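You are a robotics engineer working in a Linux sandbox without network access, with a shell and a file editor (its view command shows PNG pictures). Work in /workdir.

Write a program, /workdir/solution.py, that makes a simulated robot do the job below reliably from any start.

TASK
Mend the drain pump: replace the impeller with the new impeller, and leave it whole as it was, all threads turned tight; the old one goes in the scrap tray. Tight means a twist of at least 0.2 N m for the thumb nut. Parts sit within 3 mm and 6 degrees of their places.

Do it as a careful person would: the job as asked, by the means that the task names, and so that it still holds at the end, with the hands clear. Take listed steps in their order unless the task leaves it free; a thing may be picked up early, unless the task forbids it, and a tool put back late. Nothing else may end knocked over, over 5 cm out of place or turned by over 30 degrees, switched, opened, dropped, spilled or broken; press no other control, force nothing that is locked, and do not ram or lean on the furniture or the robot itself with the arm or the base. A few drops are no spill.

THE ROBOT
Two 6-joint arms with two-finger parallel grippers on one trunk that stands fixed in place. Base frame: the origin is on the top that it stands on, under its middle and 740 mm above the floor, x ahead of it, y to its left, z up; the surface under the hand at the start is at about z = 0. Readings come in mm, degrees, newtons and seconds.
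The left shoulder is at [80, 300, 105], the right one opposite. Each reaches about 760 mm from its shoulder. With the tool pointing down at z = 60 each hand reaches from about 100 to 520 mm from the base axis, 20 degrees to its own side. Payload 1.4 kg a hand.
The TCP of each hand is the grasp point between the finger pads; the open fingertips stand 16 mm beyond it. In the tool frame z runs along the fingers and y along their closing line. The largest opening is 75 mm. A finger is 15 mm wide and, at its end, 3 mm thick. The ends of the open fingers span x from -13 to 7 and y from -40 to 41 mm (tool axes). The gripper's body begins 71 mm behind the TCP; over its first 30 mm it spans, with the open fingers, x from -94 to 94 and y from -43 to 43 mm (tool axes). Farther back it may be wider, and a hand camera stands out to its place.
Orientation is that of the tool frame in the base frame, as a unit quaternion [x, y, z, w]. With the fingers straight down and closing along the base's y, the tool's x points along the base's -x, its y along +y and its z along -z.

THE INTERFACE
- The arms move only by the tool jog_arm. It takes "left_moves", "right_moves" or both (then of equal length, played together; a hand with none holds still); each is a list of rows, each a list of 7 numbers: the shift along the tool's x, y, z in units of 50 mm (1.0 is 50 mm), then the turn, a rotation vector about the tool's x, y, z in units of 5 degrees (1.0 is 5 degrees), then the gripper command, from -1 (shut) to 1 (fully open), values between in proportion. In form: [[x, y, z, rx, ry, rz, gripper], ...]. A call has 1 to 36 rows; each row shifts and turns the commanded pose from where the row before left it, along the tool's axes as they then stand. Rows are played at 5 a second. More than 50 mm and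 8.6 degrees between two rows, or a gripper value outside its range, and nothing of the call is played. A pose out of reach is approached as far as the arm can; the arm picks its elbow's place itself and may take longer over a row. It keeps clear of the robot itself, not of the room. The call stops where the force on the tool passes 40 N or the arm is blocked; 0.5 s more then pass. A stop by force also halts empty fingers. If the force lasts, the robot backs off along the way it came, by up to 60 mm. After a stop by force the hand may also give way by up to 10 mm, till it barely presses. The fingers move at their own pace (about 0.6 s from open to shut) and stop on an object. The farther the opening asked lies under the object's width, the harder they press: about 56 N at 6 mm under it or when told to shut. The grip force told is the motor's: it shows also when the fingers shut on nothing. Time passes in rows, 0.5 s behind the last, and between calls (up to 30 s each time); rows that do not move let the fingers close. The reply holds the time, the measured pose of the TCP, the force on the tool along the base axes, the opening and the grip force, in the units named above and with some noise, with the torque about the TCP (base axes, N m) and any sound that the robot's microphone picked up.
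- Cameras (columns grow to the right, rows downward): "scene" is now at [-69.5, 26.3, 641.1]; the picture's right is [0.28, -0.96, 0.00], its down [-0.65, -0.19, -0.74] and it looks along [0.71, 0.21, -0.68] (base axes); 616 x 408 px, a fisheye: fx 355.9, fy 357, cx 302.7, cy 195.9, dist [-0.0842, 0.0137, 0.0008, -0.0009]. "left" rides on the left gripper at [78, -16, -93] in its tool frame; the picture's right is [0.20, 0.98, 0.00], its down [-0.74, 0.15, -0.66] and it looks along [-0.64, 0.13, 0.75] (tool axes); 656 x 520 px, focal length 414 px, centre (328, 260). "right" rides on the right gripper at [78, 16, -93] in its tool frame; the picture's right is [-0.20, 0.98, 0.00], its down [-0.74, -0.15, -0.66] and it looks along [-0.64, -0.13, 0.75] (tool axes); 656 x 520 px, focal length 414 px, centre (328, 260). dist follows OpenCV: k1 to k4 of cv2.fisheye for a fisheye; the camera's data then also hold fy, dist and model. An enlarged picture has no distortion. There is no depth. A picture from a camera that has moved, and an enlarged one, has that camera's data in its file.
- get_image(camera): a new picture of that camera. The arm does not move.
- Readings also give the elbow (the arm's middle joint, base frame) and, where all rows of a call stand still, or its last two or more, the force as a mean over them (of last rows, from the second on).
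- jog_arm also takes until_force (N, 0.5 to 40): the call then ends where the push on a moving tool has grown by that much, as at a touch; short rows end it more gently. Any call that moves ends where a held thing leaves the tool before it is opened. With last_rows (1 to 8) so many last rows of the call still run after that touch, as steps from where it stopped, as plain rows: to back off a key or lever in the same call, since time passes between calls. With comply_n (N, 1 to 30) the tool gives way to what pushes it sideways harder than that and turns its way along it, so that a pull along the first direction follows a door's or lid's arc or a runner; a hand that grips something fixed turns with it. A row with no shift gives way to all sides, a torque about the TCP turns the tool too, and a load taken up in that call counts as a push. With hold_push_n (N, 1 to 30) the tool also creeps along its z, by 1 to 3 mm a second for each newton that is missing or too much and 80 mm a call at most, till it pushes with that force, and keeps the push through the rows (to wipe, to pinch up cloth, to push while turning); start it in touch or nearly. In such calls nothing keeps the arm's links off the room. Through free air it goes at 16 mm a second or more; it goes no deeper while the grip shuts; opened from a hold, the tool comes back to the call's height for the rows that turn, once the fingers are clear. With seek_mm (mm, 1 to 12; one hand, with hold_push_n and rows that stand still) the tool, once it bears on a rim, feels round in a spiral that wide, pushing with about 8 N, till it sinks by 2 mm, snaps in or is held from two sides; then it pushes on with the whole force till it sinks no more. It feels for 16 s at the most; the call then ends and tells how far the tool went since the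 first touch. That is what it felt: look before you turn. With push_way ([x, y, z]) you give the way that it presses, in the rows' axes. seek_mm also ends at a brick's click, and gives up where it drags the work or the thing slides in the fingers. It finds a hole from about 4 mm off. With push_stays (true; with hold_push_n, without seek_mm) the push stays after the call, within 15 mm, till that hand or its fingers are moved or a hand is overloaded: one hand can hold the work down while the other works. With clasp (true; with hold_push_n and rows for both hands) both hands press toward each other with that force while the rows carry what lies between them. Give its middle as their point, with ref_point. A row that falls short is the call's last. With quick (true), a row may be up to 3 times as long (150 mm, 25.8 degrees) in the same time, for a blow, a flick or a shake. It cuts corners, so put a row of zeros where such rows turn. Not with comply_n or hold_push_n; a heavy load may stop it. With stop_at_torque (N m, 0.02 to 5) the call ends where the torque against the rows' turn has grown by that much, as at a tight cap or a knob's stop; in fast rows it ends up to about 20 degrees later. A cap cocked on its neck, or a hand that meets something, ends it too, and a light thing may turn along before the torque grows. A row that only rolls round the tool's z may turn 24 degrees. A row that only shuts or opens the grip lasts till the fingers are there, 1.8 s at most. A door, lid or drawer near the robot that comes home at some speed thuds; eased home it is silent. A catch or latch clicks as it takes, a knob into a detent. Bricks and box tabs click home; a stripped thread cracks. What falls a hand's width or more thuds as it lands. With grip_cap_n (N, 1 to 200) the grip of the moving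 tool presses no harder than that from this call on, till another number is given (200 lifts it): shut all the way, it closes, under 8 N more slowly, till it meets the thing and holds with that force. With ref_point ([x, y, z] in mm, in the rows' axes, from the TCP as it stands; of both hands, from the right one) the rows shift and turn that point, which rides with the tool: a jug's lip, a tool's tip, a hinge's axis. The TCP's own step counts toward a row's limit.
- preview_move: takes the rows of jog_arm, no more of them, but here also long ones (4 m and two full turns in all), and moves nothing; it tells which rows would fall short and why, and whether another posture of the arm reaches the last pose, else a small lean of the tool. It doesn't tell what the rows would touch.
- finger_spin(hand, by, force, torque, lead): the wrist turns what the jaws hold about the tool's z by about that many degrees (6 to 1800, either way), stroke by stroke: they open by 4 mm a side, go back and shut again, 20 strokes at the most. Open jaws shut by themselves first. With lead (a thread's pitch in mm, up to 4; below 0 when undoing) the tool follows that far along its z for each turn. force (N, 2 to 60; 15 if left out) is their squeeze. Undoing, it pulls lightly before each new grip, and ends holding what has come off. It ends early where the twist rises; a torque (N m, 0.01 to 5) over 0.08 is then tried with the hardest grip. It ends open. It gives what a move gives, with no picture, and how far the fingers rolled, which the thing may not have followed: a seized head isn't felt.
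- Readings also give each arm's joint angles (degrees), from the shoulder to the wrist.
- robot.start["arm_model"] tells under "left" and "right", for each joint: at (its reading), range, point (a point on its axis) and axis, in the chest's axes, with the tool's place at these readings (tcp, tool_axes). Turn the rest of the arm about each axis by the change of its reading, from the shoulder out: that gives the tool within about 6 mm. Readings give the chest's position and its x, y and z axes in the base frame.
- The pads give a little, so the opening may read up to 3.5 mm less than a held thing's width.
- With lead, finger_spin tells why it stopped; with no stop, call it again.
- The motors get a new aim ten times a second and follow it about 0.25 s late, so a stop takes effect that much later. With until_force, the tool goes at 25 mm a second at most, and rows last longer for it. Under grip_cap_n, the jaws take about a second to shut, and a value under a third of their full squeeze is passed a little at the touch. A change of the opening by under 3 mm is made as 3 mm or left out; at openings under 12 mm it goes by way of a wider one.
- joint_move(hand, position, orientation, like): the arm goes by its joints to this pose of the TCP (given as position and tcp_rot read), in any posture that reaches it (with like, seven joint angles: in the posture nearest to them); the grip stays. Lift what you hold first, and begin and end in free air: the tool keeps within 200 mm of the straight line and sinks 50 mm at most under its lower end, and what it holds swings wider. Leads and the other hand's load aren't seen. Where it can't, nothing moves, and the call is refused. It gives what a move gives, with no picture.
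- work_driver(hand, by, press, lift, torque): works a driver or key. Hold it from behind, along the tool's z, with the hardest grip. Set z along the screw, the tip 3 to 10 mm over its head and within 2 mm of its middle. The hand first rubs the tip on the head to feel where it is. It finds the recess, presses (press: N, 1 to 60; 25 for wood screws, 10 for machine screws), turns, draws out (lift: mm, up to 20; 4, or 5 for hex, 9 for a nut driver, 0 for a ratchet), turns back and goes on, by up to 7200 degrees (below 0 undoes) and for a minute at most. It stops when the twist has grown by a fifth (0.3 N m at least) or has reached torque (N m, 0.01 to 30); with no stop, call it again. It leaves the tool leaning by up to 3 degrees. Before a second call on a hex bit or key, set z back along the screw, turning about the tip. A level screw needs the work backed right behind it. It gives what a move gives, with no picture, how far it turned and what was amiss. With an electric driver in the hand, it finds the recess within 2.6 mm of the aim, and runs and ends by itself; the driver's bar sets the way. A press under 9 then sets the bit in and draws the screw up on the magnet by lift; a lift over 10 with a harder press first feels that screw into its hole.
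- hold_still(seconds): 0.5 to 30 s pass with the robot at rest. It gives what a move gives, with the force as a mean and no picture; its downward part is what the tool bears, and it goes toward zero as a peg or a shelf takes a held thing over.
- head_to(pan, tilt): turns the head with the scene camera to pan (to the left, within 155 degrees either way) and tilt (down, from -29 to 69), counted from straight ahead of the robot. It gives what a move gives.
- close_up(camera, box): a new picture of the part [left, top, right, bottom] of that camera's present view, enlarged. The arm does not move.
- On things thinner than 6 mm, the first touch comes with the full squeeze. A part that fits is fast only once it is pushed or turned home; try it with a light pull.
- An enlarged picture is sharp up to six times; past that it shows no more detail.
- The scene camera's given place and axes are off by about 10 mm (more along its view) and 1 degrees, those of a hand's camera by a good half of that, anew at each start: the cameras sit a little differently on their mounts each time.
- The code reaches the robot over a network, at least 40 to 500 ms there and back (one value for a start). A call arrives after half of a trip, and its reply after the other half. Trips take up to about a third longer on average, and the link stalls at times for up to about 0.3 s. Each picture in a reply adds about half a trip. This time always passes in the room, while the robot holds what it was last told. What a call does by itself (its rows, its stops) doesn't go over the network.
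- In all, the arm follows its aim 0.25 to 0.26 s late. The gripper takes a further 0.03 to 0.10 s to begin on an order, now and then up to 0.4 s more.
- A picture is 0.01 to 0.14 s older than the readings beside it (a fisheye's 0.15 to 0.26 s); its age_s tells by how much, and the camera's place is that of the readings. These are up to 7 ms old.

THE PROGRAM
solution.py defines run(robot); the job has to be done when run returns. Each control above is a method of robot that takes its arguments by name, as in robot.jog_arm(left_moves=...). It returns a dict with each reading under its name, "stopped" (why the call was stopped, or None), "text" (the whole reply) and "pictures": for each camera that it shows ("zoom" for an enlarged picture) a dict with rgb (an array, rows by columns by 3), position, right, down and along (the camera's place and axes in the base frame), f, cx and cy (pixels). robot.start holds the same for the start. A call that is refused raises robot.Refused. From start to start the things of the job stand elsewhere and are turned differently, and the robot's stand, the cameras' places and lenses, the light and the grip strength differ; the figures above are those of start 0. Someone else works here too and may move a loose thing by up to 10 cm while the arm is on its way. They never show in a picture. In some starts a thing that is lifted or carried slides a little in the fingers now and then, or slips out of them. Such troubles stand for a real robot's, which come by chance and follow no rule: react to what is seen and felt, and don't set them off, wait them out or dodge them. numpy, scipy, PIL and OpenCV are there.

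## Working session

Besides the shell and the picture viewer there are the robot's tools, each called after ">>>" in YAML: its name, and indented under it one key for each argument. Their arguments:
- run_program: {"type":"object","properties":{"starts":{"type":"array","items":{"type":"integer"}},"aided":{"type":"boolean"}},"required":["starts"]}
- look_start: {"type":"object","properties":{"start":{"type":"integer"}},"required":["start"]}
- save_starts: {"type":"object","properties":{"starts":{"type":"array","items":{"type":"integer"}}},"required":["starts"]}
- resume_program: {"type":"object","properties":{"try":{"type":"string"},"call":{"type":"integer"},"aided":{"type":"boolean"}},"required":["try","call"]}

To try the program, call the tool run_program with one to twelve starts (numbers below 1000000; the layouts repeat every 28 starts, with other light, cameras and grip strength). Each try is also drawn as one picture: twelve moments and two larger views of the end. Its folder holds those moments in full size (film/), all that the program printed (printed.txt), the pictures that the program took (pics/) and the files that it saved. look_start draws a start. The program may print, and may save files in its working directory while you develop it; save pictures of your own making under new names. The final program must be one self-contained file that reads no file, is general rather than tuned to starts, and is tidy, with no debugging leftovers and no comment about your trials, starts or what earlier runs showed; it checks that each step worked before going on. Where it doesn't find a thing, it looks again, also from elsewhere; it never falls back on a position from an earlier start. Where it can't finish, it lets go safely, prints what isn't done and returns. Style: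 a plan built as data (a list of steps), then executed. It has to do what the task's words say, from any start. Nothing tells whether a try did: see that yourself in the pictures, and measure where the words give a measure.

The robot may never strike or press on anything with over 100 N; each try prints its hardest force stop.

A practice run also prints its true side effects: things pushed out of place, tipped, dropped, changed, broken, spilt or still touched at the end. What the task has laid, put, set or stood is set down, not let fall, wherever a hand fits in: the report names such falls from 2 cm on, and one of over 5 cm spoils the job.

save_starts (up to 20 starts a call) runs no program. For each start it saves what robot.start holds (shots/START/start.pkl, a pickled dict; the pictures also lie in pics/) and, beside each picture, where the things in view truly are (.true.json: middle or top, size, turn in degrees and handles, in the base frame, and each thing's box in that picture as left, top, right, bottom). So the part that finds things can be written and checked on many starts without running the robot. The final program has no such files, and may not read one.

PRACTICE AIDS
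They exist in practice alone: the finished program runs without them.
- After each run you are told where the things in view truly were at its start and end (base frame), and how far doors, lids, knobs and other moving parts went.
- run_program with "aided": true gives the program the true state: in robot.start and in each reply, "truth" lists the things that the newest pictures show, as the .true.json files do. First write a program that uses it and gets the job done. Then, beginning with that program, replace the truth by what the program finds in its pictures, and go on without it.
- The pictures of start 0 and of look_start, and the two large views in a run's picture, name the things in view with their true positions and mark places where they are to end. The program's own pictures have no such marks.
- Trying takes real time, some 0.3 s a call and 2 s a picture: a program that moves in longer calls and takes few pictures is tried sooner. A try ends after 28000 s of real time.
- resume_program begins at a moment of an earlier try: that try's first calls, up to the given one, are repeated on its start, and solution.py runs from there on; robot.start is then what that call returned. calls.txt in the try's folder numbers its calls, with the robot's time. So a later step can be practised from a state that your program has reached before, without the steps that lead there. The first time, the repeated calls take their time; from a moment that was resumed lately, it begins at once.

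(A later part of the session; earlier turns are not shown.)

```bash
cd /workdir; cat src/40_arm.py src/50_things.py
```

```text
# --------------------------------------------------------------------- arms

OPEN = 75
STIFFNESS = np.radians([80, 80, 80, 10, 10, 10])  # N m a degree
FRICTION = np.array([.3, .6, .55, .6, .5, .4])  # how far a joint stays behind its aim
PLAY = np.array([.13, 0, 0, .03, .07, .03])  # how far a link stays behind its motor


class Arm:
    """One soft arm. Its true joint angles are its readings plus offsets that its camera keeps up to date."""

    def __init__(self, robot, side):
        self.robot, self.side, self.opening = robot, side, OPEN
        self.offsets, self.doubt = np.zeros(6), spread(1.2, 1.5, 1.5, 2.5, 2, 2.5)
        self.q, self.play, self.heard, self.dead_ends = None, np.zeros(6), '', []
        self.note(robot.start)
        self.command = forward(side, self.q)
        self.mount = inv(self.command) @ Picture(robot.start['pictures'][side]).camera
        self.eye = self.mount

    def note(self, reply):
        R = Rotation.from_quat(reply[self.side + '_tcp_rot']).as_matrix()
        q = inverse(self.side, frame(R, reply[self.side + '_position']))
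        if self.q is not None:
            play = np.clip(self.play + q - self.q, -PLAY, PLAY)
            self.offsets, self.play = self.offsets + self.play - play, play
            self.doubt = self.doubt + spread(.5, .6, .6, .7, .6, .7) * min(1, .03 + norm(q - self.q) / 40)
        self.q, self.width, self.angles = q, reply[self.side + '_width'], list(reply[self.side + '_joint angles'])
        self.moment = np.array(reply[self.side + '_moment'])
        self.heard += str(reply.get('heard', ''))
        return reply

    @property
    def pose(self):
        return forward(self.side, self.q + self.offsets)

    def joints(self, T):
        """The readings at which the tool truly has this pose."""
        return inverse(self.side, T) - self.offsets

    def slopes(self):
        """How the tool shifts and turns, along the base's axes, with each joint."""
        R, T = self.pose[:3, :3], self.pose
        steps = [untwist(inv(T) @ forward(self.side, self.q + self.offsets + .01 * e)) / .01 for e in np.eye(6)]
        return np.array([np.r_[R @ step[:3], R @ step[3:]] for step in steps]).T

    def rows(self, aims, mm=45, degrees=8.3):
        rows, grip = [], float(np.clip(self.opening / OPEN * 2 - 1, -1, 1))
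        for aim in aims:
            for T in between(self.command, aim, mm, degrees):
                rows.append([*(untwist(inv(self.command) @ T) / [50, 50, 50, 5, 5, 5]).tolist(), grip])
                self.command = T
        return rows

    def jog(self, rows, **options):
        """Play rows. Returns False if a torque that was watched for cut them short."""
        for i in range(0, len(rows), 36):
            reply = self.note(self.robot.jog_arm(**{self.side + '_moves': rows[i:i + 36]}, **options))
            if reply['stopped']:
                self.resume_command()
                if 'torque grew' in reply['stopped']:
                    return False
                raise Blocked(reply['stopped'])
            if 'out of reach' in reply['text']:
                self.resume_command()
                self.dead_ends.append(self.q)
                raise Trouble(f'the {self.side} arm cannot go on this way')
        return True

    def aim(self, q):
        return forward(self.side, np.clip(q, LIMITS[:, 0] + .3, LIMITS[:, 1] - .3))

    def follow(self, path, wait=0, **options):
        """Go through joint readings, leading each joint by what its friction holds back."""
        aims = [self.aim(q + FRICTION * np.clip((q - last) / .35, -1, 1)) for last, q in zip([self.q, *path], path)]
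        sizes = (60, 25) if options.get('quick') else ()
        return self.jog(self.rows([self.command] * wait + aims, *sizes), **options)

    def line(self, T, mm=15):
        """Move the tool straight to a pose, by so many mm a row. It leans where the wrist would come to its end."""
        q = self.joints(T)
        if q[3] > LIMITS[3, 1] - 2:
            q[3] = LIMITS[3, 1] - 2
            T = frame(forward(self.side, q + self.offsets)[:3, :3], T[:3, 3])
        self.follow([self.joints(P) for P in between(self.pose, T, mm)])

    def miss(self, T):
        """How far the tool's place and heading are from a pose, by parts and in all."""
        miss = np.r_[(T - self.pose)[:3, 3], wrap(heading(T) - heading(self.pose))]
        return miss, norm(miss * [1, 1, .4, .7])

    def nudge(self, T, mm):
        """Correct a small miss to within so many mm. Friction holds the joints that are not needed."""
        used, lead = [0, 1, 3, 5], np.zeros(6)
        for _ in range(4):
            miss, far = self.miss(T)
            if far < mm:
                break
            step = np.zeros(6)
            step[used] = np.linalg.solve(self.slopes()[[0, 1, 2, 5]][:, used], miss)
            way = np.sign(step) * (abs(step) > np.array([.11, .3, 1, .13, 1, .8]) * mm)
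            lead = np.where(way == np.sign(lead), lead + way * .15, .7 * way * FRICTION)
            self.jog(self.rows([self.aim(self.q + step + lead)]))

    def raised(self, T, mm):
        """A pose, raised by the shoulder alone; along that way the tool does not stray."""
        return forward(self.side, inverse(self.side, T) + np.eye(6)[1] * mm / self.slopes()[2, 1])

    def lower(self, T, beyond=20):
        """Go down toward a pose until the tool stays behind its aim. Returns its height over the pose."""
        aim, lags = self.pose[2, 3] - T[2, 3], [3]
        while aim > -beyond and lags[-1] < np.median(lags) + 4:
            aim -= 10 if aim > 16 and len(lags) > 3 else 4
            self.follow([self.joints(shift(z=aim) @ T)])
            lags.append(self.pose[2, 3] - T[2, 3] - aim)
        return self.pose[2, 3] - T[2, 3]

    def pull(self, most):
        """Aim ever higher, by so many mm at most. Tells whether the tool came along."""
        start = self.pose
        with suppress(Blocked):
            for aim in range(9, most + 1, 5):
                self.follow([self.joints(shift(z=aim) @ start)])
                if self.pose[2, 3] - start[2, 3] > aim / 3:
                    return True
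        self.relax()
        return False

    def press(self, T, force):
        """Bear straight down with so many newtons on something that holds the tool at this pose."""
        torques = -force * np.degrees(self.slopes()[2]) / 1000
        self.jog(self.rows([self.aim(self.joints(T) + torques / STIFFNESS)], 6, 2))

    def relax(self):
        """Stop pressing on whatever the tool touches."""
        self.jog(self.rows([self.aim(self.q)]))

    def fingers(self, opening):
        self.opening = opening
        self.jog(self.rows([self.command]))

    def grip(self, thing):
        self.fingers(0 if thing.tipped else thing.grasp.width - 10)
        if thing.tipped:
            thing.grasp = thing.grasp._replace(width=max(self.width, 10))
        if not self.holds(thing):
            raise Trouble(f'the fingers did not get hold of the {thing.name}')

    def holds(self, thing):
        return -5 < self.width - thing.grasp.width < 4

    def resume_command(self):
        """Make the commanded pose known: rows only tell how it changes, their sum drifts, and a stop moves it."""
        self.command = self.aim(self.q)
        self.note(self.robot.joint_move(
            hand=self.side, like=self.angles, position=self.command[:3, 3].tolist(),
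            orientation=Rotation.from_matrix(self.command[:3, :3]).as_quat().tolist()))

    def look(self, lens=np.asarray):
        data = self.robot.get_image(camera=self.side)['pictures'][self.side]
        picture = Picture(dict(data, rgb=lens(data['rgb'])))
        picture.camera = self.pose @ self.eye
        hide_gripper(picture, inv(self.eye), self.width)
        return picture

    def find_eye(self):
        """Measure where the camera sits on the hand, from the fingers in its picture."""
        picture = Picture(self.robot.get_image(camera=self.side)['pictures'][self.side])
        fit = picture.fit(lambda T: finger_edges(picture, T, self.width), inv(self.mount),
                          spread(8, 8, 8, .4, .4, .4), 70, np.arange(.84, 1.19, .03))
        if fit.score > .7:
            self.eye = inv(fit.pose)
        return fit.score > .7

    def sight(self, picture, shape, place, others, wide, slack):
        """Correct the joint offsets by a shape, and its place as far as slack allows. Returns the fit and the place."""
        def view(offsets):
            return inv(forward(self.side, self.q + offsets) @ self.eye) @ place
        expected = view(self.offsets)
        J = np.array([untwist(inv(expected) @ view(self.offsets + .01 * e)) / .01 for e in np.eye(6)]).T
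        prior = J @ self.doubt @ J.T + slack
        edges_at = partial(picture.edges, shape, others=others)
        fit = picture.fit(edges_at, expected, prior)
        if fit.score < SURELY_FOUND:
            fit = picture.fit(edges_at, expected, prior, wide)
        if fit.score < SURELY_FOUND:
            fit = best_fit([fit, picture.refine(edges_at, expected, prior, fit.pose, (20, 15, *REACHES))])
        if fit.score > SEEN:
            place = place @ twist(slack @ np.linalg.solve(prior, untwist(inv(expected) @ fit.pose)))
            picture.camera = place @ inv(fit.pose)
            self.offsets = inverse(self.side, picture.camera @ inv(self.eye)) - self.q
            gain = np.linalg.solve(prior, J @ self.doubt).T
            self.doubt = self.doubt - gain @ (prior - fit.cov) @ gain.T
        return fit, place


# ------------------------------------------------------------------- things

# The height of the fingertips over a thing's foot, its width there, the opening to come with,
# the tool's headings from which it can be held, and how far the arm may strain to pull it off.
Grasp = namedtuple('Grasp', 'tips width opening turns pull')
ALL_ROUND = range(0, 360, 10)

# Where a part belongs on the pump, how far over that place it meets its stud or shaft,
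# how far over it it comes to rest, and whether it has to be pressed home from there.
Seat = namedtuple('Seat', 'pose meets stays pressed')
HOME, NEARLY_HOME = 2.5, 3.8

# One way to lie after a fall: rolled about the thing's axis and then tipped about y, both round its middle.
# It is taken with the fingertips so deep under that middle, where it has this width, by one of these holds.
Lie = namedtuple('Lie', 'tip roll middle depth width holds')

# The tool's heading and tilt on a fallen thing, what that adds to its roll, and how far the hand can turn it back.
Hold = namedtuple('Hold', 'yaw tilt roll turn')
TILT_ENDS = -33, 41  # beyond these the hand meets the table

# The patch of colour that gives a thing away, and a lens through which its outline shows best.
Cue = namedtuple('Cue', 'rgb height radius alone lens', defaults=[1.6, np.asarray])


def log_colour(rgb):
    """Brightness, red over green and blue over green."""
    return np.log(np.add(rgb, 12.)) @ [[1 / 3, 1, 0], [1 / 3, -1, -1], [1 / 3, 0, 1]]


def likeness(rgb, colour):
    """How near each pixel is to a colour. Glare is pale but smooth, so a pale colour needs detail as well."""
    tones, wanted = log_colour(rgb), log_colour(colour)
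    vivid = norm(wanted[1:])
    like = np.exp(-np.square((tones - wanted) / [.7, *[.13 + .3 * vivid] * 2]).sum(2))
    fine, coarse = (cv2.GaussianBlur(tones[..., 0], (0, 0), size) for size in (.8, 2))
    return like if vivid > .2 else like * np.clip(20 * cv2.GaussianBlur(abs(fine - coarse), (0, 0), 2), .15, 1)


def only_red(rgb):
    return np.uint8(255 * np.clip(5 * log_colour(rgb)[..., [1, 1, 1]] - 1.6, 0, 1))


def without_print(rgb):
    return cv2.morphologyEx(rgb, cv2.MORPH_CLOSE, np.ones((21, 21)))


def tilting(tip, skews, ends=TILT_ENDS):
    """Holds for tilting a thing back. Fingers askew to the axis of its fall can only bring it into the open."""
    return [Hold(yaw + skew, tilt, skew * (tip == 180), min(tip, abs(end - tilt)) * (skew == 0 or tip == 180))
            for skew, (yaw, end), tilt in product(skews, zip((180, 0), ends), np.linspace(*TILT_ENDS, 5))]


def round_lies(middle, width, *tips):
    return [Lie(tip, 0, middle, 8, width, tilting(tip, range(0, 180, 18))) for tip in tips]


def housing_lies(spout):
    """From upside down it's tilted onto a lug, to lie on its side; from there, by its faces, till it stands."""
    by_faces = [Hold(yaw, tilt, 0, 50) for yaw in both(90) for tilt in (-15, 0, 15, 30)]
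    return [Lie(180, spout + 180, 15, 8, 55.5, tilting(180, (-20, 0), (-50, 58))),
            *[Lie(90, spout + roll, 15, -10, 30.5, by_faces) for roll in (-90, 64)]]


class Thing:
    """A thing that stands on the table, sits on the pump or is held by an arm."""

    def __init__(self, name, shape, cue, period=360, grasp=None, seat=None, spout=None, falls=()):
        self.name, self.cue, self.seat, self.spout, self.falls = name, cue, seat, spout, falls
        self.upright, self.radius = (shape, period, grasp), abs(bounds(shape)[:2]).max()
        self.on = self.at = self.last_seen = None
        self.not_at = []
        self.lay(None)

    def lay(self, lie):
        """Describe the thing as it lies, or with None as upright. Its frame is level and under it."""
        (shape, self.period, self.grasp), body = self.upright, np.eye(4)
        self.lie, self.tipped = lie, lie and lie.tip
        if self.tipped:
            body = frame(ry(lie.tip) @ rz(lie.roll)) @ shift(z=-lie.middle)
            height = -bounds(moved(shape, body))[2, 0]
            body = shift(z=height) @ body
            self.period, self.grasp = 360, Grasp(max(height - lie.depth, 1.5), lie.width, lie.width + 17, (), 14)
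        if self.on:
            self.at = self.at @ self.body @ inv(body)
        self.body, self.shape = body, moved(shape, body)
        self.box = bounds(self.shape)

    def put(self, at, on=None):
        self.at, self.on = at, on

    def lose(self):
        if self.at is not None:
            self.last_seen = self.pose
        self.put(None)
        self.lay(None)

    def refute(self):
        self.not_at.append(self.pose)
        self.lose()

    @property
    def may_have_fallen(self):
        """Whether it was lost since it was last set down."""
        return self.last_seen is not None and len(self.falls) > 0

    @property
    def pose(self):
        return self.on.pose @ self.at if self.on else self.at

    @property
    def rise(self):
        """How high a part on the pump sits over its seat."""
        return self.at[2, 3] - self.seat.pose[2, 3]

    @property
    def in_place(self):
        """Whether it sits on the pump, as low as it can be put."""
        return isinstance(self.on, Thing) and self.rise < (1 if self.seat.pressed else self.seat.stays + NEARLY_HOME)

    def tool(self, yaw, tilt):
        """The tool's pose for holding the thing, in the thing's frame."""
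        T = pointing_down((0, 0, 0), yaw, tilt)
        pad, tip = act(T, (-4, 0, 12)), act(T, [(5.4, 0, 18), (-7, 0, 18)])[:, 2].min()
        return shift(-pad[0], -pad[1], self.grasp.tips - tip) @ T

    def balls(self):
        """Points all over the thing's box, in the frame of what carries it."""
        grid = list(product(*(np.linspace(low, high, 3) for low, high in self.box)))
        return np.c_[act(self.at, grid), np.zeros(len(grid))]


def the_things():
    blue, white = (20, 45, 97), (140, 145, 145)
    nut = partial(Thing, shape=NUT, cue=Cue((100, 72, 16), 10, 12), period=10,
                  grasp=Grasp(4.5, 25.4, 42, ALL_ROUND, 14), falls=round_lies(10.2, 25.4, 44, 90, 180))
    rotor = partial(Thing, period=60, grasp=Grasp(13.5, 14.4, 32, ALL_ROUND, 60),
                    seat=Seat(shift(z=64), 15, 3.5, True), falls=round_lies(6, 37.8, 106, 127, 180))
    housing = partial(Thing, grasp=Grasp(7, 55.5, OPEN, (0, 180), 40))
    things = [
        Thing('pump', BASE, Cue(blue, 115, 28)),
        Thing('scrap tray', TRAY, Cue((100, 26, 28), 10, 45, lens=only_red), 180),
        Thing('leaflet', LEAFLET, Cue(white, 100, 150, 0, without_print), 120),
        rotor('new impeller', impeller('white'), Cue(white, 10, 17)),
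        rotor('old impeller', impeller('brown'), Cue((95, 75, 50), 10, 17)),
        housing('volute', VOLUTE, Cue((115, 120, 125), 22, 28), seat=Seat(shift(z=65), 73, 0, False),
                spout=VOLUTE[2], falls=housing_lies(0)),
        housing('lint chamber', CHAMBER, Cue(blue, 22, 28), seat=Seat(shift(z=95), 43, 0, False),
                spout=CHAMBER[2], falls=housing_lies(180)),
        nut('first thumb nut', seat=Seat(shift(-STUD, 0, 125), 13, 5.5, False)),
        nut('second thumb nut', seat=Seat(shift(STUD, 0, 125), 13, 5.5, False))]
    return {thing.name: thing for thing in things}


# -------------------------------------------------------------- looking round

class View:
    """A whole picture of any camera, in which to look for things on the table."""

    def __init__(self, robot, name, pose=None):
        self.robot, self.name = robot, name
        self.data = robot.get_image(camera=name)['pictures'][name]
        self.camera = Picture(self.data).camera if pose is None else pose
        self.size = np.array(self.data['rgb'].shape[1::-1])

    def pixels(self, points):
        data, p = self.data, act(inv(self.camera), points)
        off = norm(p[..., :2], -1) + 1e-9
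        angle = np.minimum(np.arctan2(off, p[..., 2]), 1.3)
        far = angle * np.polyval([*data['dist'][::-1], 1], angle ** 2) if 'dist' in data else np.tan(angle)
        return p[..., :2] * (far / off)[..., None] * [data['f'], data.get('fy', data['f'])] + [data['cx'], data['cy']]

    def spots(self, cue, known):
        """The places, likeliest first, where a colour stands out; known solids count little, grazing sights not."""
        covered = np.zeros(self.size[::-1], np.uint8)
        for solid in known:
            hull = cv2.convexHull(self.pixels(outline(solid, self.camera[:3, 3], 20)[0]).astype(np.int32))
            cv2.fillConvexPoly(covered, hull, 1)
        like = likeness(self.data['rgb'], cue.rgb) * (1 - .85 * cv2.dilate(covered, np.ones((13, 13))))
        step = max(cue.radius / 5, 3)
        x, y = np.meshgrid(np.arange(-350, 600, step), np.arange(-600, 600, step))
        points = np.dstack([x, y, np.full_like(x, cue.height)])
        like = cv2.remap(like.astype(np.float32), self.pixels(points).astype(np.float32) - .5, None, cv2.INTER_LINEAR)
        like *= self.camera[2, 3] - cue.height > .35 * norm(points - self.camera[:3, 3], 2)
        patch, around = (cv2.GaussianBlur(like, (0, 0), size * cue.radius / step, borderType=cv2.BORDER_CONSTANT)
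                         for size in (.6, 1.8))
        merit = patch - cue.alone * around
        peaks = (merit == cv2.dilate(merit, np.ones((7, 7)))) & (merit > .015)
        return points[peaks][np.argsort(-merit[peaks])]

    def close_up(self, point, radius):
        half = min(radius / norm(point - self.camera[:3, 3]) * self.data['f'], self.size.min() / 2)
        middle = self.pixels(point).clip(half, self.size - half)
        box = [int(value) for value in (*(middle - half), *(middle + half))]
        return self.robot.close_up(camera=self.name, box=box)['pictures']['zoom']

    def examine(self, data, thing, shape, spot, known):
        """The score and the place of a shape that stands on the table near a spot, by a close-up of that."""
        data, eye = dict(data, rgb=thing.cue.lens(data['rgb'])), self.camera[:3, 3]
        others, away = [(known, inv(self.camera))], spot - eye
        place = standing(spot, np.degrees(np.arctan2(away[1], away[0])) - 90)
        rough = Picture(data, min(1, 70 * norm(away) / thing.radius / data['f']))
        half_turn = thing.period / 2
        for picture, reach, scales, turns in (
                (rough, min(40 + thing.cue.radius, 1.5 * thing.radius), (1,), np.arange(-half_turn, half_turn, 10)),
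                (Picture(data), 8 + thing.radius / 8, (.975, 1, 1.025), np.arange(0, half_turn + 1, 90))):
            fit = picture.fit(lambda T: picture.edges(shape, T, others), inv(self.camera) @ place,
                              spread(25, 25, 20, 1.5, 1.5, 10), reach * picture.f / norm(away), scales, map(rz, turns))
            T = self.camera @ fit.pose
            place = standing(eye + (T[:3, 3] - eye) * eye[2] / (eye[2] - T[2, 3]), heading(T))
        if thing.falls:
            # A wrong side up can fit as well as the right one, but explains less of the picture.
            borne_out = picture.support(picture.edges(shape, fit.pose, others), .35) * norm(away) / picture.f
            return .35 + borne_out / (7 * (thing.radius + thing.cue.radius)), place
        in_sight = fit.count / max(len(picture.edges(shape, fit.pose).points), 80)
        return fit.score * min(in_sight / .6, 1), place
```

```bash
cd /workdir; cat src/60_bench.py src/70_scout.py
```

```text
# ------------------------------------------------- the bench, and ways over it

OVER_TABLE, OVER_PUMP = 55, STUD_TOP + 12
TILTS = -25, -15, -5, 5, 10, 15, 20, 25, 30, 35
TOO_NEAR, WELL_CLEAR = 4, 20
LEAFLET_DOUBT = 12


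def cramp(room):
    """What it costs to work with so many mm of room."""
    return np.exp(-max(room, TOO_NEAR) / 8) + (room < TOO_NEAR) * (10 + min(TOO_NEAR - room, 50) / 10)


def cheapest_grasp(thing, options):
    """The best of the options, each led by its cost. With none, a thing on the table has to be looked for anew."""
    if options:
        return min(options, key=lambda option: option[0])[1:]
    if not thing.on:
        thing.refute()
    raise Trouble(f'no hand can get at the {thing.name}')


class Bench:
    """What is known of the arms and the things, and the planning that goes by it."""

    def __init__(self, robot):
        self.robot, self.things = robot, the_things()
        self.arms = [Arm(robot, side) for side in SIDE]
        self.pump, self.head_error = self.things['pump'], np.eye(4)
        self.setbacks, self.chance = 0, np.random.default_rng(0)
        self.table_end = max(arm.pose[0, 3] for arm in self.arms)
        for part in self.things.values():
            if part.seat and part.name != 'new impeller':
                part.put(part.seat.pose, self.pump)

    def other(self, arm):
        return self.arms[arm is self.arms[0]]

    def carried(self, carrier):
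        return [thing for thing in self.things.values() if thing.on is carrier]

    def whole(self, thing, without=None):
        """A thing's shape with the parts that sit on it."""
        return sum((moved(part.shape, part.at) for part in self.carried(thing) if part is not without), thing.shape)

    def solids(self, without=None):
        return [solid for thing in self.carried(None) if thing.at is not None and thing is not without
                for solid in moved(self.whole(thing, without), thing.at)]

    def whim(self):
        """A random cost, so that a choice that led to a setback isn't simply made again."""
        return .3 * self.setbacks * self.chance.random()

    def clearance(self, arm, opening, solids, floor, other_q, load=()):
        """A function of an arm's readings: how far it is from the robot and from the solids that top a floor."""
        leaflet = self.things['leaflet']
        if leaflet.at is not None:
            solids = solids + moved(grown(LEAFLET[:1], LEAFLET_DOUBT), leaflet.at)
        hand = np.vstack([hand_balls(arm.side, round(opening)), *(thing.balls() for thing in load)])
        robot = Obstacles(STAND + arm_solids(self.other(arm).side, other_q))
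        room = Obstacles([rod('table', 2000, -200, -100), *(s for s in solids if bounds([s])[2, 1] > floor)])

        def clear(q):
            balls, joints = arm_balls(arm.side, q, hand)
            own = min(robot.gaps(balls).min(), Obstacles([strut(*joints[:2], 47)]).gaps(balls[:len(hand)]).min())
            # The arm keeps clear of the robot by itself, so a little too near to that is still worth a try.
            return min(TOO_NEAR + max(own, own / 4), room.gaps(arm_balls(arm.side, q + arm.offsets, hand)[0]).min())
        return clear

    def way_clearance(self, arm, other_q):
        solids = [rod('table', 2000, -100, 35), *self.solids()]
        if self.pump.at is not None:
            solids += moved([block('studs', both(STUD + 8), both(28), (0, STUD_TOP))], self.pump.at)
        return self.clearance(arm, max(arm.opening, arm.width), solids, 34, other_q, self.carried(arm))

    def resting(self, arm):
        """Readings that put an arm out of the way."""
        clear = self.way_clearance(arm, self.other(arm).q)
        swings = SIDE[arm.side] * np.array([30, 45, 15, 60, 0])
        options = [inverse(arm.side, pointing_down(arm_root(arm.side) + rz(a) @ [190, 0, 45], a, 10)) for a in swings]
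        return max(options, key=lambda q: min(clear(q), 1.5 * WELL_CLEAR))

    def over_pump(self, place):
        return (abs(act(inv(self.pump.at), place[:3, 3])[:2]) < [75, 50]).all()

    def lift(self, place):
        """How far a thing has to rise from a place before it can travel."""
        return (OVER_PUMP if self.over_pump(place) else OVER_TABLE) - place[2, 3]

    def room_at(self, arm, thing, place, heights=None):
        """A function of the tool's pose on a thing: the room for coming down to it at this place."""
        floor = place[2, 3] + max(thing.grasp.tips + 1, 6.5)
        clear = self.clearance(arm, thing.grasp.opening, self.solids(thing), floor, self.resting(self.other(arm)))

        def room(tool):
            path = [arm.joints(shift(z=z) @ place @ tool) for z in heights or np.linspace(0, self.lift(place), 3)]
            free = min([4 * (min(map(joint_room, path)) - 2.5),
                        *(abs(q - end).max() / 2 - 4 for q in path for end in arm.dead_ends)])
            return free if free < 0 else min(free, *map(clear, path))
        return room

    def choose_grasp(self, thing, goal, spins):
        """The arm and the tool's pose that best take a thing and, if it can be done, also bring it to its goal."""
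        options = []
        for arm in self.arms:
            here, there = self.room_at(arm, thing, thing.pose), spins and self.room_at(arm, thing, goal)
            far = sum(norm((T[:3, 3] - arm_root(arm.side))[:2]) ** 2 for T in (thing.pose, goal)) / 1e6
            for tilt in TILTS:
                arriving = lru_cache(None)(lambda yaw: cramp(there(thing.tool(yaw, tilt))))
                for yaw in thing.grasp.turns:
                    tool = thing.tool(yaw, tilt)
                    room = here(tool)
                    if room > TOO_NEAR / 2:
                        cost = 2 * cramp(room) + min((arriving((yaw + spin) % 360) for spin in spins), default=0)
                        cost += far + ((tilt - 12) / 45) ** 2 + (arm.joints(thing.pose @ tool)[5] / 400) ** 2
                        options.append((cost + self.whim(), arm, tool))
        return cheapest_grasp(thing, options)

    def choose_righting(self, thing):
        """The arm and the hold by which a fallen thing is best turned back."""
        options = []
        for arm in self.arms:
            here = self.room_at(arm, thing, thing.pose)
            for hold in thing.lie.holds:
                room = here(thing.tool(hold.yaw, hold.tilt))
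                if room > TOO_NEAR / 2:
                    cost = 2 * cramp(room) - hold.turn / 15 - (hold.turn > 0) + (hold.yaw % 90 > 0) / 3
                    options.append((cost + (hold.tilt / 100) ** 2 + self.whim(), arm, hold))
        return cheapest_grasp(thing, options)

    def choose_spin(self, thing, goal, spins):
        """The room for bringing a held thing to its goal, and the goal's best turn for that."""
        room, arm = self.room_at(thing.on, thing, goal), thing.on
        options = [(room(frame(rz(spin)) @ inv(thing.at)), goal @ frame(rz(spin))) for spin in spins]
        return min(options, key=lambda o: cramp(o[0]) + (arm.joints(o[1] @ inv(thing.at))[5] / 400) ** 2 + self.whim())

    def choose_spot(self, thing, near, arms):
        """A free place on the table for a held thing, not far from a point, and handy for these arms."""
        grid = product(np.arange(110, self.table_end - 25, 20), range(-390, 391, 20))
        spots = np.array([(x, y, 8, thing.radius) for x, y in grid])
        free = Obstacles(self.solids(thing) + STAND).gaps(spots)
        reaches = np.array([norm(spots[:, :2] - arm_root(arm.side)[:2], 1) for arm in arms])
        costs = norm(spots[:, :2] - near[:2], 1) + 6 * np.maximum((140 if thing.tipped else 60) - free, 0)
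        costs += 3 * np.maximum(abs(reaches - 280) - 80, 0).sum(0) + 1000 * (free < 10)
        best = np.inf, None
        for i in np.argsort(costs)[::3]:
            if costs[i] < best[0]:
                room, place = self.choose_spin(thing, standing(spots[i]), range(0, 360, 30))
                best = min(best, (costs[i] + 600 * cramp(room), place), key=lambda option: option[0])
        return best[1]

    def choose_strokes(self, nut):
        """The arm and tilt that turn a nut over the widest range of headings, that range, and one to come with."""
        options, seat = [], self.pump.at @ nut.seat.pose
        for arm, tilt in product(self.arms, (5, 10, 15)):
            turning, coming = self.room_at(arm, nut, seat, [2]), self.room_at(arm, nut, seat)
            way = act(inv(seat), arm_root(arm.side))
            yaws = np.degrees(np.arctan2(-way[1], -way[0])) + np.arange(-105, 106, 7.5)
            good = np.array([turning(nut.tool(yaw, tilt)) > 8 + 3 * (self.setbacks % 3) for yaw in yaws])
            run = max(np.split(yaws, np.flatnonzero(np.diff(good)) + 1)[int(not good[0])::2], key=len, default=[0])
            room, entry = max((coming(nut.tool(yaw, tilt)), yaw) for yaw in run[::2])
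            if run[-1] - run[0] >= 45 and room > TOO_NEAR:
                merit = run[-1] - run[0] - 2 * abs(tilt - 10) - norm(way[:2]) / 5
                options.append((merit, arm, tilt, run[0], run[-1], entry))
        if not options:
            raise Trouble(f'no hand can turn the {nut.name}')
        return max(options, key=lambda option: option[0])[1:]

    def choose_lookout(self, arm, point):
        """Readings at which an arm's camera looks at a point from a safe distance, or None."""
        clear = self.way_clearance(arm, self.resting(self.other(arm)))
        poses = [pointing_down([*point[:2], z] - rz(yaw) @ [far, 0, 0], yaw, tilt)
                 for yaw in range(0, 360, 15) for far, tilt in ((150, 10), (210, 10), (210, 25)) for z in (140, 170)]
        options = [(min(room, 50) - abs(q - arm.q).max() / 10 + 30 * self.whim(), q) for q in map(arm.joints, poses)
                   if joint_room(q) > 4 and abs(q[0]) < 100 and (room := clear(q)) > WELL_CLEAR]
        return max(options, key=lambda option: option[0])[1] if options else None

    def route(self, arm, goal):
        """The corners of an arm's way to a goal, well clear of everything once it is away from both ends."""
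        clear, start = self.way_clearance(arm, self.other(arm).q), arm.q
        ends = [(q, clear(q) - 2) for q in (start, goal)]

        def free(a, b):
            steps = joint_steps(a, b, 2)
            return all(clear(q) >= min(WELL_CLEAR, *(room + abs(q - end).max() / 2 for end, room in ends))
                       for q in steps[::5] + steps)

        def length(vias):
            return sum(norm((b - a) * [2, 2, 2, 1, 1, .5]) for a, b in zip([start, *vias], [*vias, goal]))

        if free(start, goal):
            return [goal]
        sizes = np.outer(np.linspace(4, 30, 200 * (1 + self.setbacks)), [1, 1, 1, 1, .2, 1])
        vias = [self.chance.normal(start + (goal - start) * self.chance.choice([0, .5, 1]), size) for size in sizes]
        vias = sorted((q for q in vias if joint_room(q) > 3 and clear(q) > WELL_CLEAR), key=lambda q: length([q]))
        firsts, lasts = [], []
        for q in vias:
            leaves, arrives = free(start, q), free(q, goal)
            if leaves and arrives:
                return [q, goal]
            firsts += [q] * leaves
            lasts += [q] * arrives
        for a, b in sorted(product(firsts, lasts), key=length)[:300]:
            if free(a, b):
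                return [a, b, goal]
        raise Trouble(f'the {arm.side} arm has no clear way')


# --------------------------------------------------------- moving and seeing

HEAD_VIEWS = (0, 60), (55, 55), (-55, 55), (0, 38), (125, 64), (-125, 64)


class Scout(Bench):
    """Moves the arms over the bench, and keeps track of the things on it."""

    def way(self, arm, goal):
        """Readings, one for each row, that take an arm to a goal; it goes slower with a load."""
        corners, pace = [arm.q, *self.route(arm, goal)], 3 if self.carried(arm) else 5
        return [q for a, b in zip(corners, corners[1:]) for q in joint_steps(a, b, pace)]

    def swing(self, arm, goal):
        arm.follow(self.way(arm, goal))

    def rest(self, arm):
        goal = self.resting(arm)
        if abs(goal - arm.q).max() > 5:
            self.swing(arm, goal)

    def travel(self, arm, aim):
        """Bring a tool to the pose that aim() gives, with a last look before it gets over the pump."""
        self.rest(self.other(arm))
        way = np.array(self.way(arm, arm.joints(aim())))
        far = [i for i, q in enumerate(way) if norm((forward(arm.side, q + arm.offsets) - aim())[:3, 3]) > 50]
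        if far and self.over_pump(aim()):
            arm.follow(way[:far[-1] + 1])
            self.gauge(arm, 50)
            way = way[far[-1] + 1:] + arm.joints(aim()) - way[-1]
        arm.follow(way)
        arm.resume_command()

    def hover(self, arm, thing, tool):
        """Bring open fingers over a thing."""
        arm.opening = thing.grasp.opening
        self.travel(arm, lambda: shift(z=self.lift(thing.pose)) @ thing.pose @ tool)

    def head_views(self):
        for pan, tilt in HEAD_VIEWS:
            self.robot.head_to(pan=pan, tilt=tilt)
            view = View(self.robot, 'scene')
            view.camera = self.head_error @ view.camera
            yield view

    def hand_views(self, points):
        for point in points:
            for arm in sorted(self.arms, key=lambda arm: norm(arm_root(arm.side) - point)):
                arm.opening = arm.opening if self.carried(arm) else OPEN
                q = self.choose_lookout(arm, point)
                if q is not None:
                    self.rest(self.other(arm))
                    self.swing(arm, q)
                    yield View(self.robot, arm.side, arm.pose @ arm.eye)

    def all_views(self, near):
        if near is not None:
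            arm = min(self.arms, key=lambda arm: norm((arm.pose - near)[:3, 3]))
            yield View(self.robot, arm.side, arm.pose @ arm.eye)
            yield from self.hand_views([near[:3, 3]])
        for arm in self.arms:
            self.rest(arm)
        yield from self.head_views()
        yield from self.hand_views(act(self.pump.at, [(0, 100, 0), (0, -100, 0), (130, 0, 0), (-130, 0, 0)]))
        yield from self.hand_views([np.array([x, y, 0]) for x, y in product((150, 350), (-400, -200, 200, 400))])

    def search(self, things, views, easing=0):
        """Look for things whose place isn't known till each shows well; each view eases what that takes."""
        scores, enough = {thing: FOUND for thing in things if thing.at is None}, SURELY_FOUND
        while min(scores.values(), default=1) <= enough and (view := next(views, None)):
            arms = [solid for arm in self.arms if arm.side != view.name for solid in arm_solids(arm.side, arm.q)]
            robot = [MAST, *grown(arms, -14)]
            for thing, score in scores.items():
                if score <= enough:
                    scores[thing] = self.search_view(thing, view, self.solids(thing) + robot, score)
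            enough = max(enough - easing, FOUND)

    def search_view(self, thing, view, known, best):
        """Place a thing where it shows best in a view, if that beats the best score so far. Returns the new best."""
        best_lie = thing.lie
        for spot in view.spots(thing.cue, known)[:6 if thing.may_have_fallen else 4]:
            data = view.close_up(spot, thing.radius + 40 + thing.cue.radius)
            for lie in [None, *thing.falls] if thing.may_have_fallen else [None]:
                thing.lay(lie)
                score, place = view.examine(data, thing, self.whole(thing), spot, known)
                refuted = view.name == 'scene' and any(norm((place - T)[:3, 3]) < 15 for T in thing.not_at)
                if score > best and not refuted:
                    best, best_lie = score, lie
                    thing.put(place)
            if best > SURELY_FOUND:
                break
        thing.lay(best_lie)
        return best

    def find(self, thing):
        """Make sure that a thing's place is known."""
        if thing.at is None and thing.last_seen is not None and self.over_pump(thing.last_seen):
            self.search_seat(thing)
        self.search([thing], self.all_views(thing.last_seen), .04)
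        if thing.at is None:
            raise Trouble(f'the {thing.name} is nowhere to be seen')

    def search_seat(self, part):
        """See whether a part that got away over the pump sits on it."""
        part.put(shift(z=part.seat.stays / 2) @ part.seat.pose, self.pump)
        try:
            arm, tool = self.choose_grasp(part, part.pose, ())
            self.hover(arm, part, tool)
            if self.check_seat(arm, arm.look(), part, 50) <= SEEN:
                part.put(None)
        except (Trouble, self.robot.Refused):
            part.put(None)
            raise

    def others(self, picture, *shown):
        return [(thing.shape, inv(picture.camera) @ thing.pose)
                for thing in self.things.values() if thing.at is not None and thing not in shown]

    def see(self, arm, picture, thing, wide, slack=0, without=None):
        """Sight a thing on the table with its parts; it may be so many pixels or mm off, and lean if it fell."""
        parts = [part for part in self.carried(thing) if part is not without]
        leans = min(slack, 3) * thing.may_have_fallen
        fit, thing.at = arm.sight(picture, self.whole(thing, without), thing.at, self.others(picture, thing, *parts),
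                                  wide, spread(slack, slack, leans / 2, leans, leans, slack / 3))
        return fit.score > SEEN

    def faces_back(self, picture, thing):
        """Tells whether a housing's spout shows on the side opposite to where it is expected."""
        poses = [inv(picture.camera) @ thing.pose @ frame(rz(turn)) for turn in (0, 180)]
        ahead, back = (picture.support(picture.edges([thing.spout], T, [(thing.shape, T)])) for T in poses)
        return back > ahead + 52

    def measure(self, picture, thing, cov, loose_cov, turns):
        """The score and the pose of a thing in the frame of what carries it. It may have shifted or turned."""
        others, expected = self.others(picture, thing), inv(picture.camera) @ thing.pose
        fit = partial(picture.fit, partial(picture.edges, thing.shape, others=others), expected)
        best = fit(cov)
        for enough, *search in (SURELY_FOUND, 40, (.96, 1, 1.04), turns), (SEEN, 70):
            if best.score < enough:
                shifted = fit(loose_cov, *search)
                best = shifted if shifted.score > best.score + .05 else best
        return best.score, inv(thing.on.pose) @ picture.camera @ best.pose

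    def measure_grip(self, thing, picture):
        """Measure how a held thing sits in the fingers, where it may roll and pivot. Tells whether it shows there."""
        pivots = Rotation.from_rotvec(np.outer(range(-12, 13, 4), thing.at[1, :3]), degrees=True).as_matrix()
        turns = [pivot @ rz(roll) for pivot in pivots for roll in range(-28, 29, 4) if abs(roll) <= thing.period / 2]
        score, at = self.measure(picture, thing, spread(2, 2, 2, 1, 1, 1), spread(4, 4, 4, 3, 3, 3), turns)
        if score > SEEN:
            thing.at = at
        return score > SEEN

    def check_grip(self, thing, picture):
        if not thing.on.holds(thing) or not self.measure_grip(thing, picture):
            raise Trouble(f'the {thing.name} is not in the fingers as it should be')

    def gauge(self, arm, wide=30):
        """Sight the pump, and measure what the arm holds in the same picture. Tells whether the pump was seen."""
        picture = arm.look()
        seen = self.see(arm, picture, self.pump, wide)
        for thing in self.carried(arm):
            self.check_grip(thing, picture)
        return seen

    def check_seat(self, arm, picture, part, wide):
        """Measure how a part sits on the pump: an impeller's heading, or else the height. Returns the fit's score."""
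        if not self.see(arm, picture, self.pump, wide, without=part):
            raise Trouble('the pump is not seen')
        turns = map(rz, range(-30, 30, 10) if part.seat.pressed else [0])
        score, at = self.measure(picture, part, spread(.8, .8, 2, .3, .3, 3), spread(1, 1, 6, 1, 1, 4), turns)
        if score > SEEN and part.seat.pressed:
            part.at = frame(rz(heading(at)), part.at[:3, 3])
        elif score > SEEN:
            rise = at[2, 3] - part.seat.pose[2, 3]
            part.at = shift(z=max(rise, 0) if part.seat.stays or rise > HOME else 0) @ part.seat.pose
        return score

    def sight_again(self, arm, thing, wide=30, slack=0):
        """Sight a thing on the table or a part on the pump; if it's gone, forget its place."""
        picture = arm.look(thing.cue.lens)
        if thing.on is self.pump:
            # An impeller's vanes show only faintly in soft light.
            there = self.check_seat(arm, picture, thing, wide) > (GLIMPSED if thing.seat.pressed else SEEN)
        else:
            there = self.see(arm, picture, thing, wide, slack)
        if not there:
            thing.refute()
            raise Trouble(f'the {thing.name} is not where it was')
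        if thing.spout and not thing.on and not thing.tipped and self.faces_back(picture, thing):
            thing.at = thing.at @ frame(rz(180))
            raise Trouble(f'the {thing.name} faces the other way')
```

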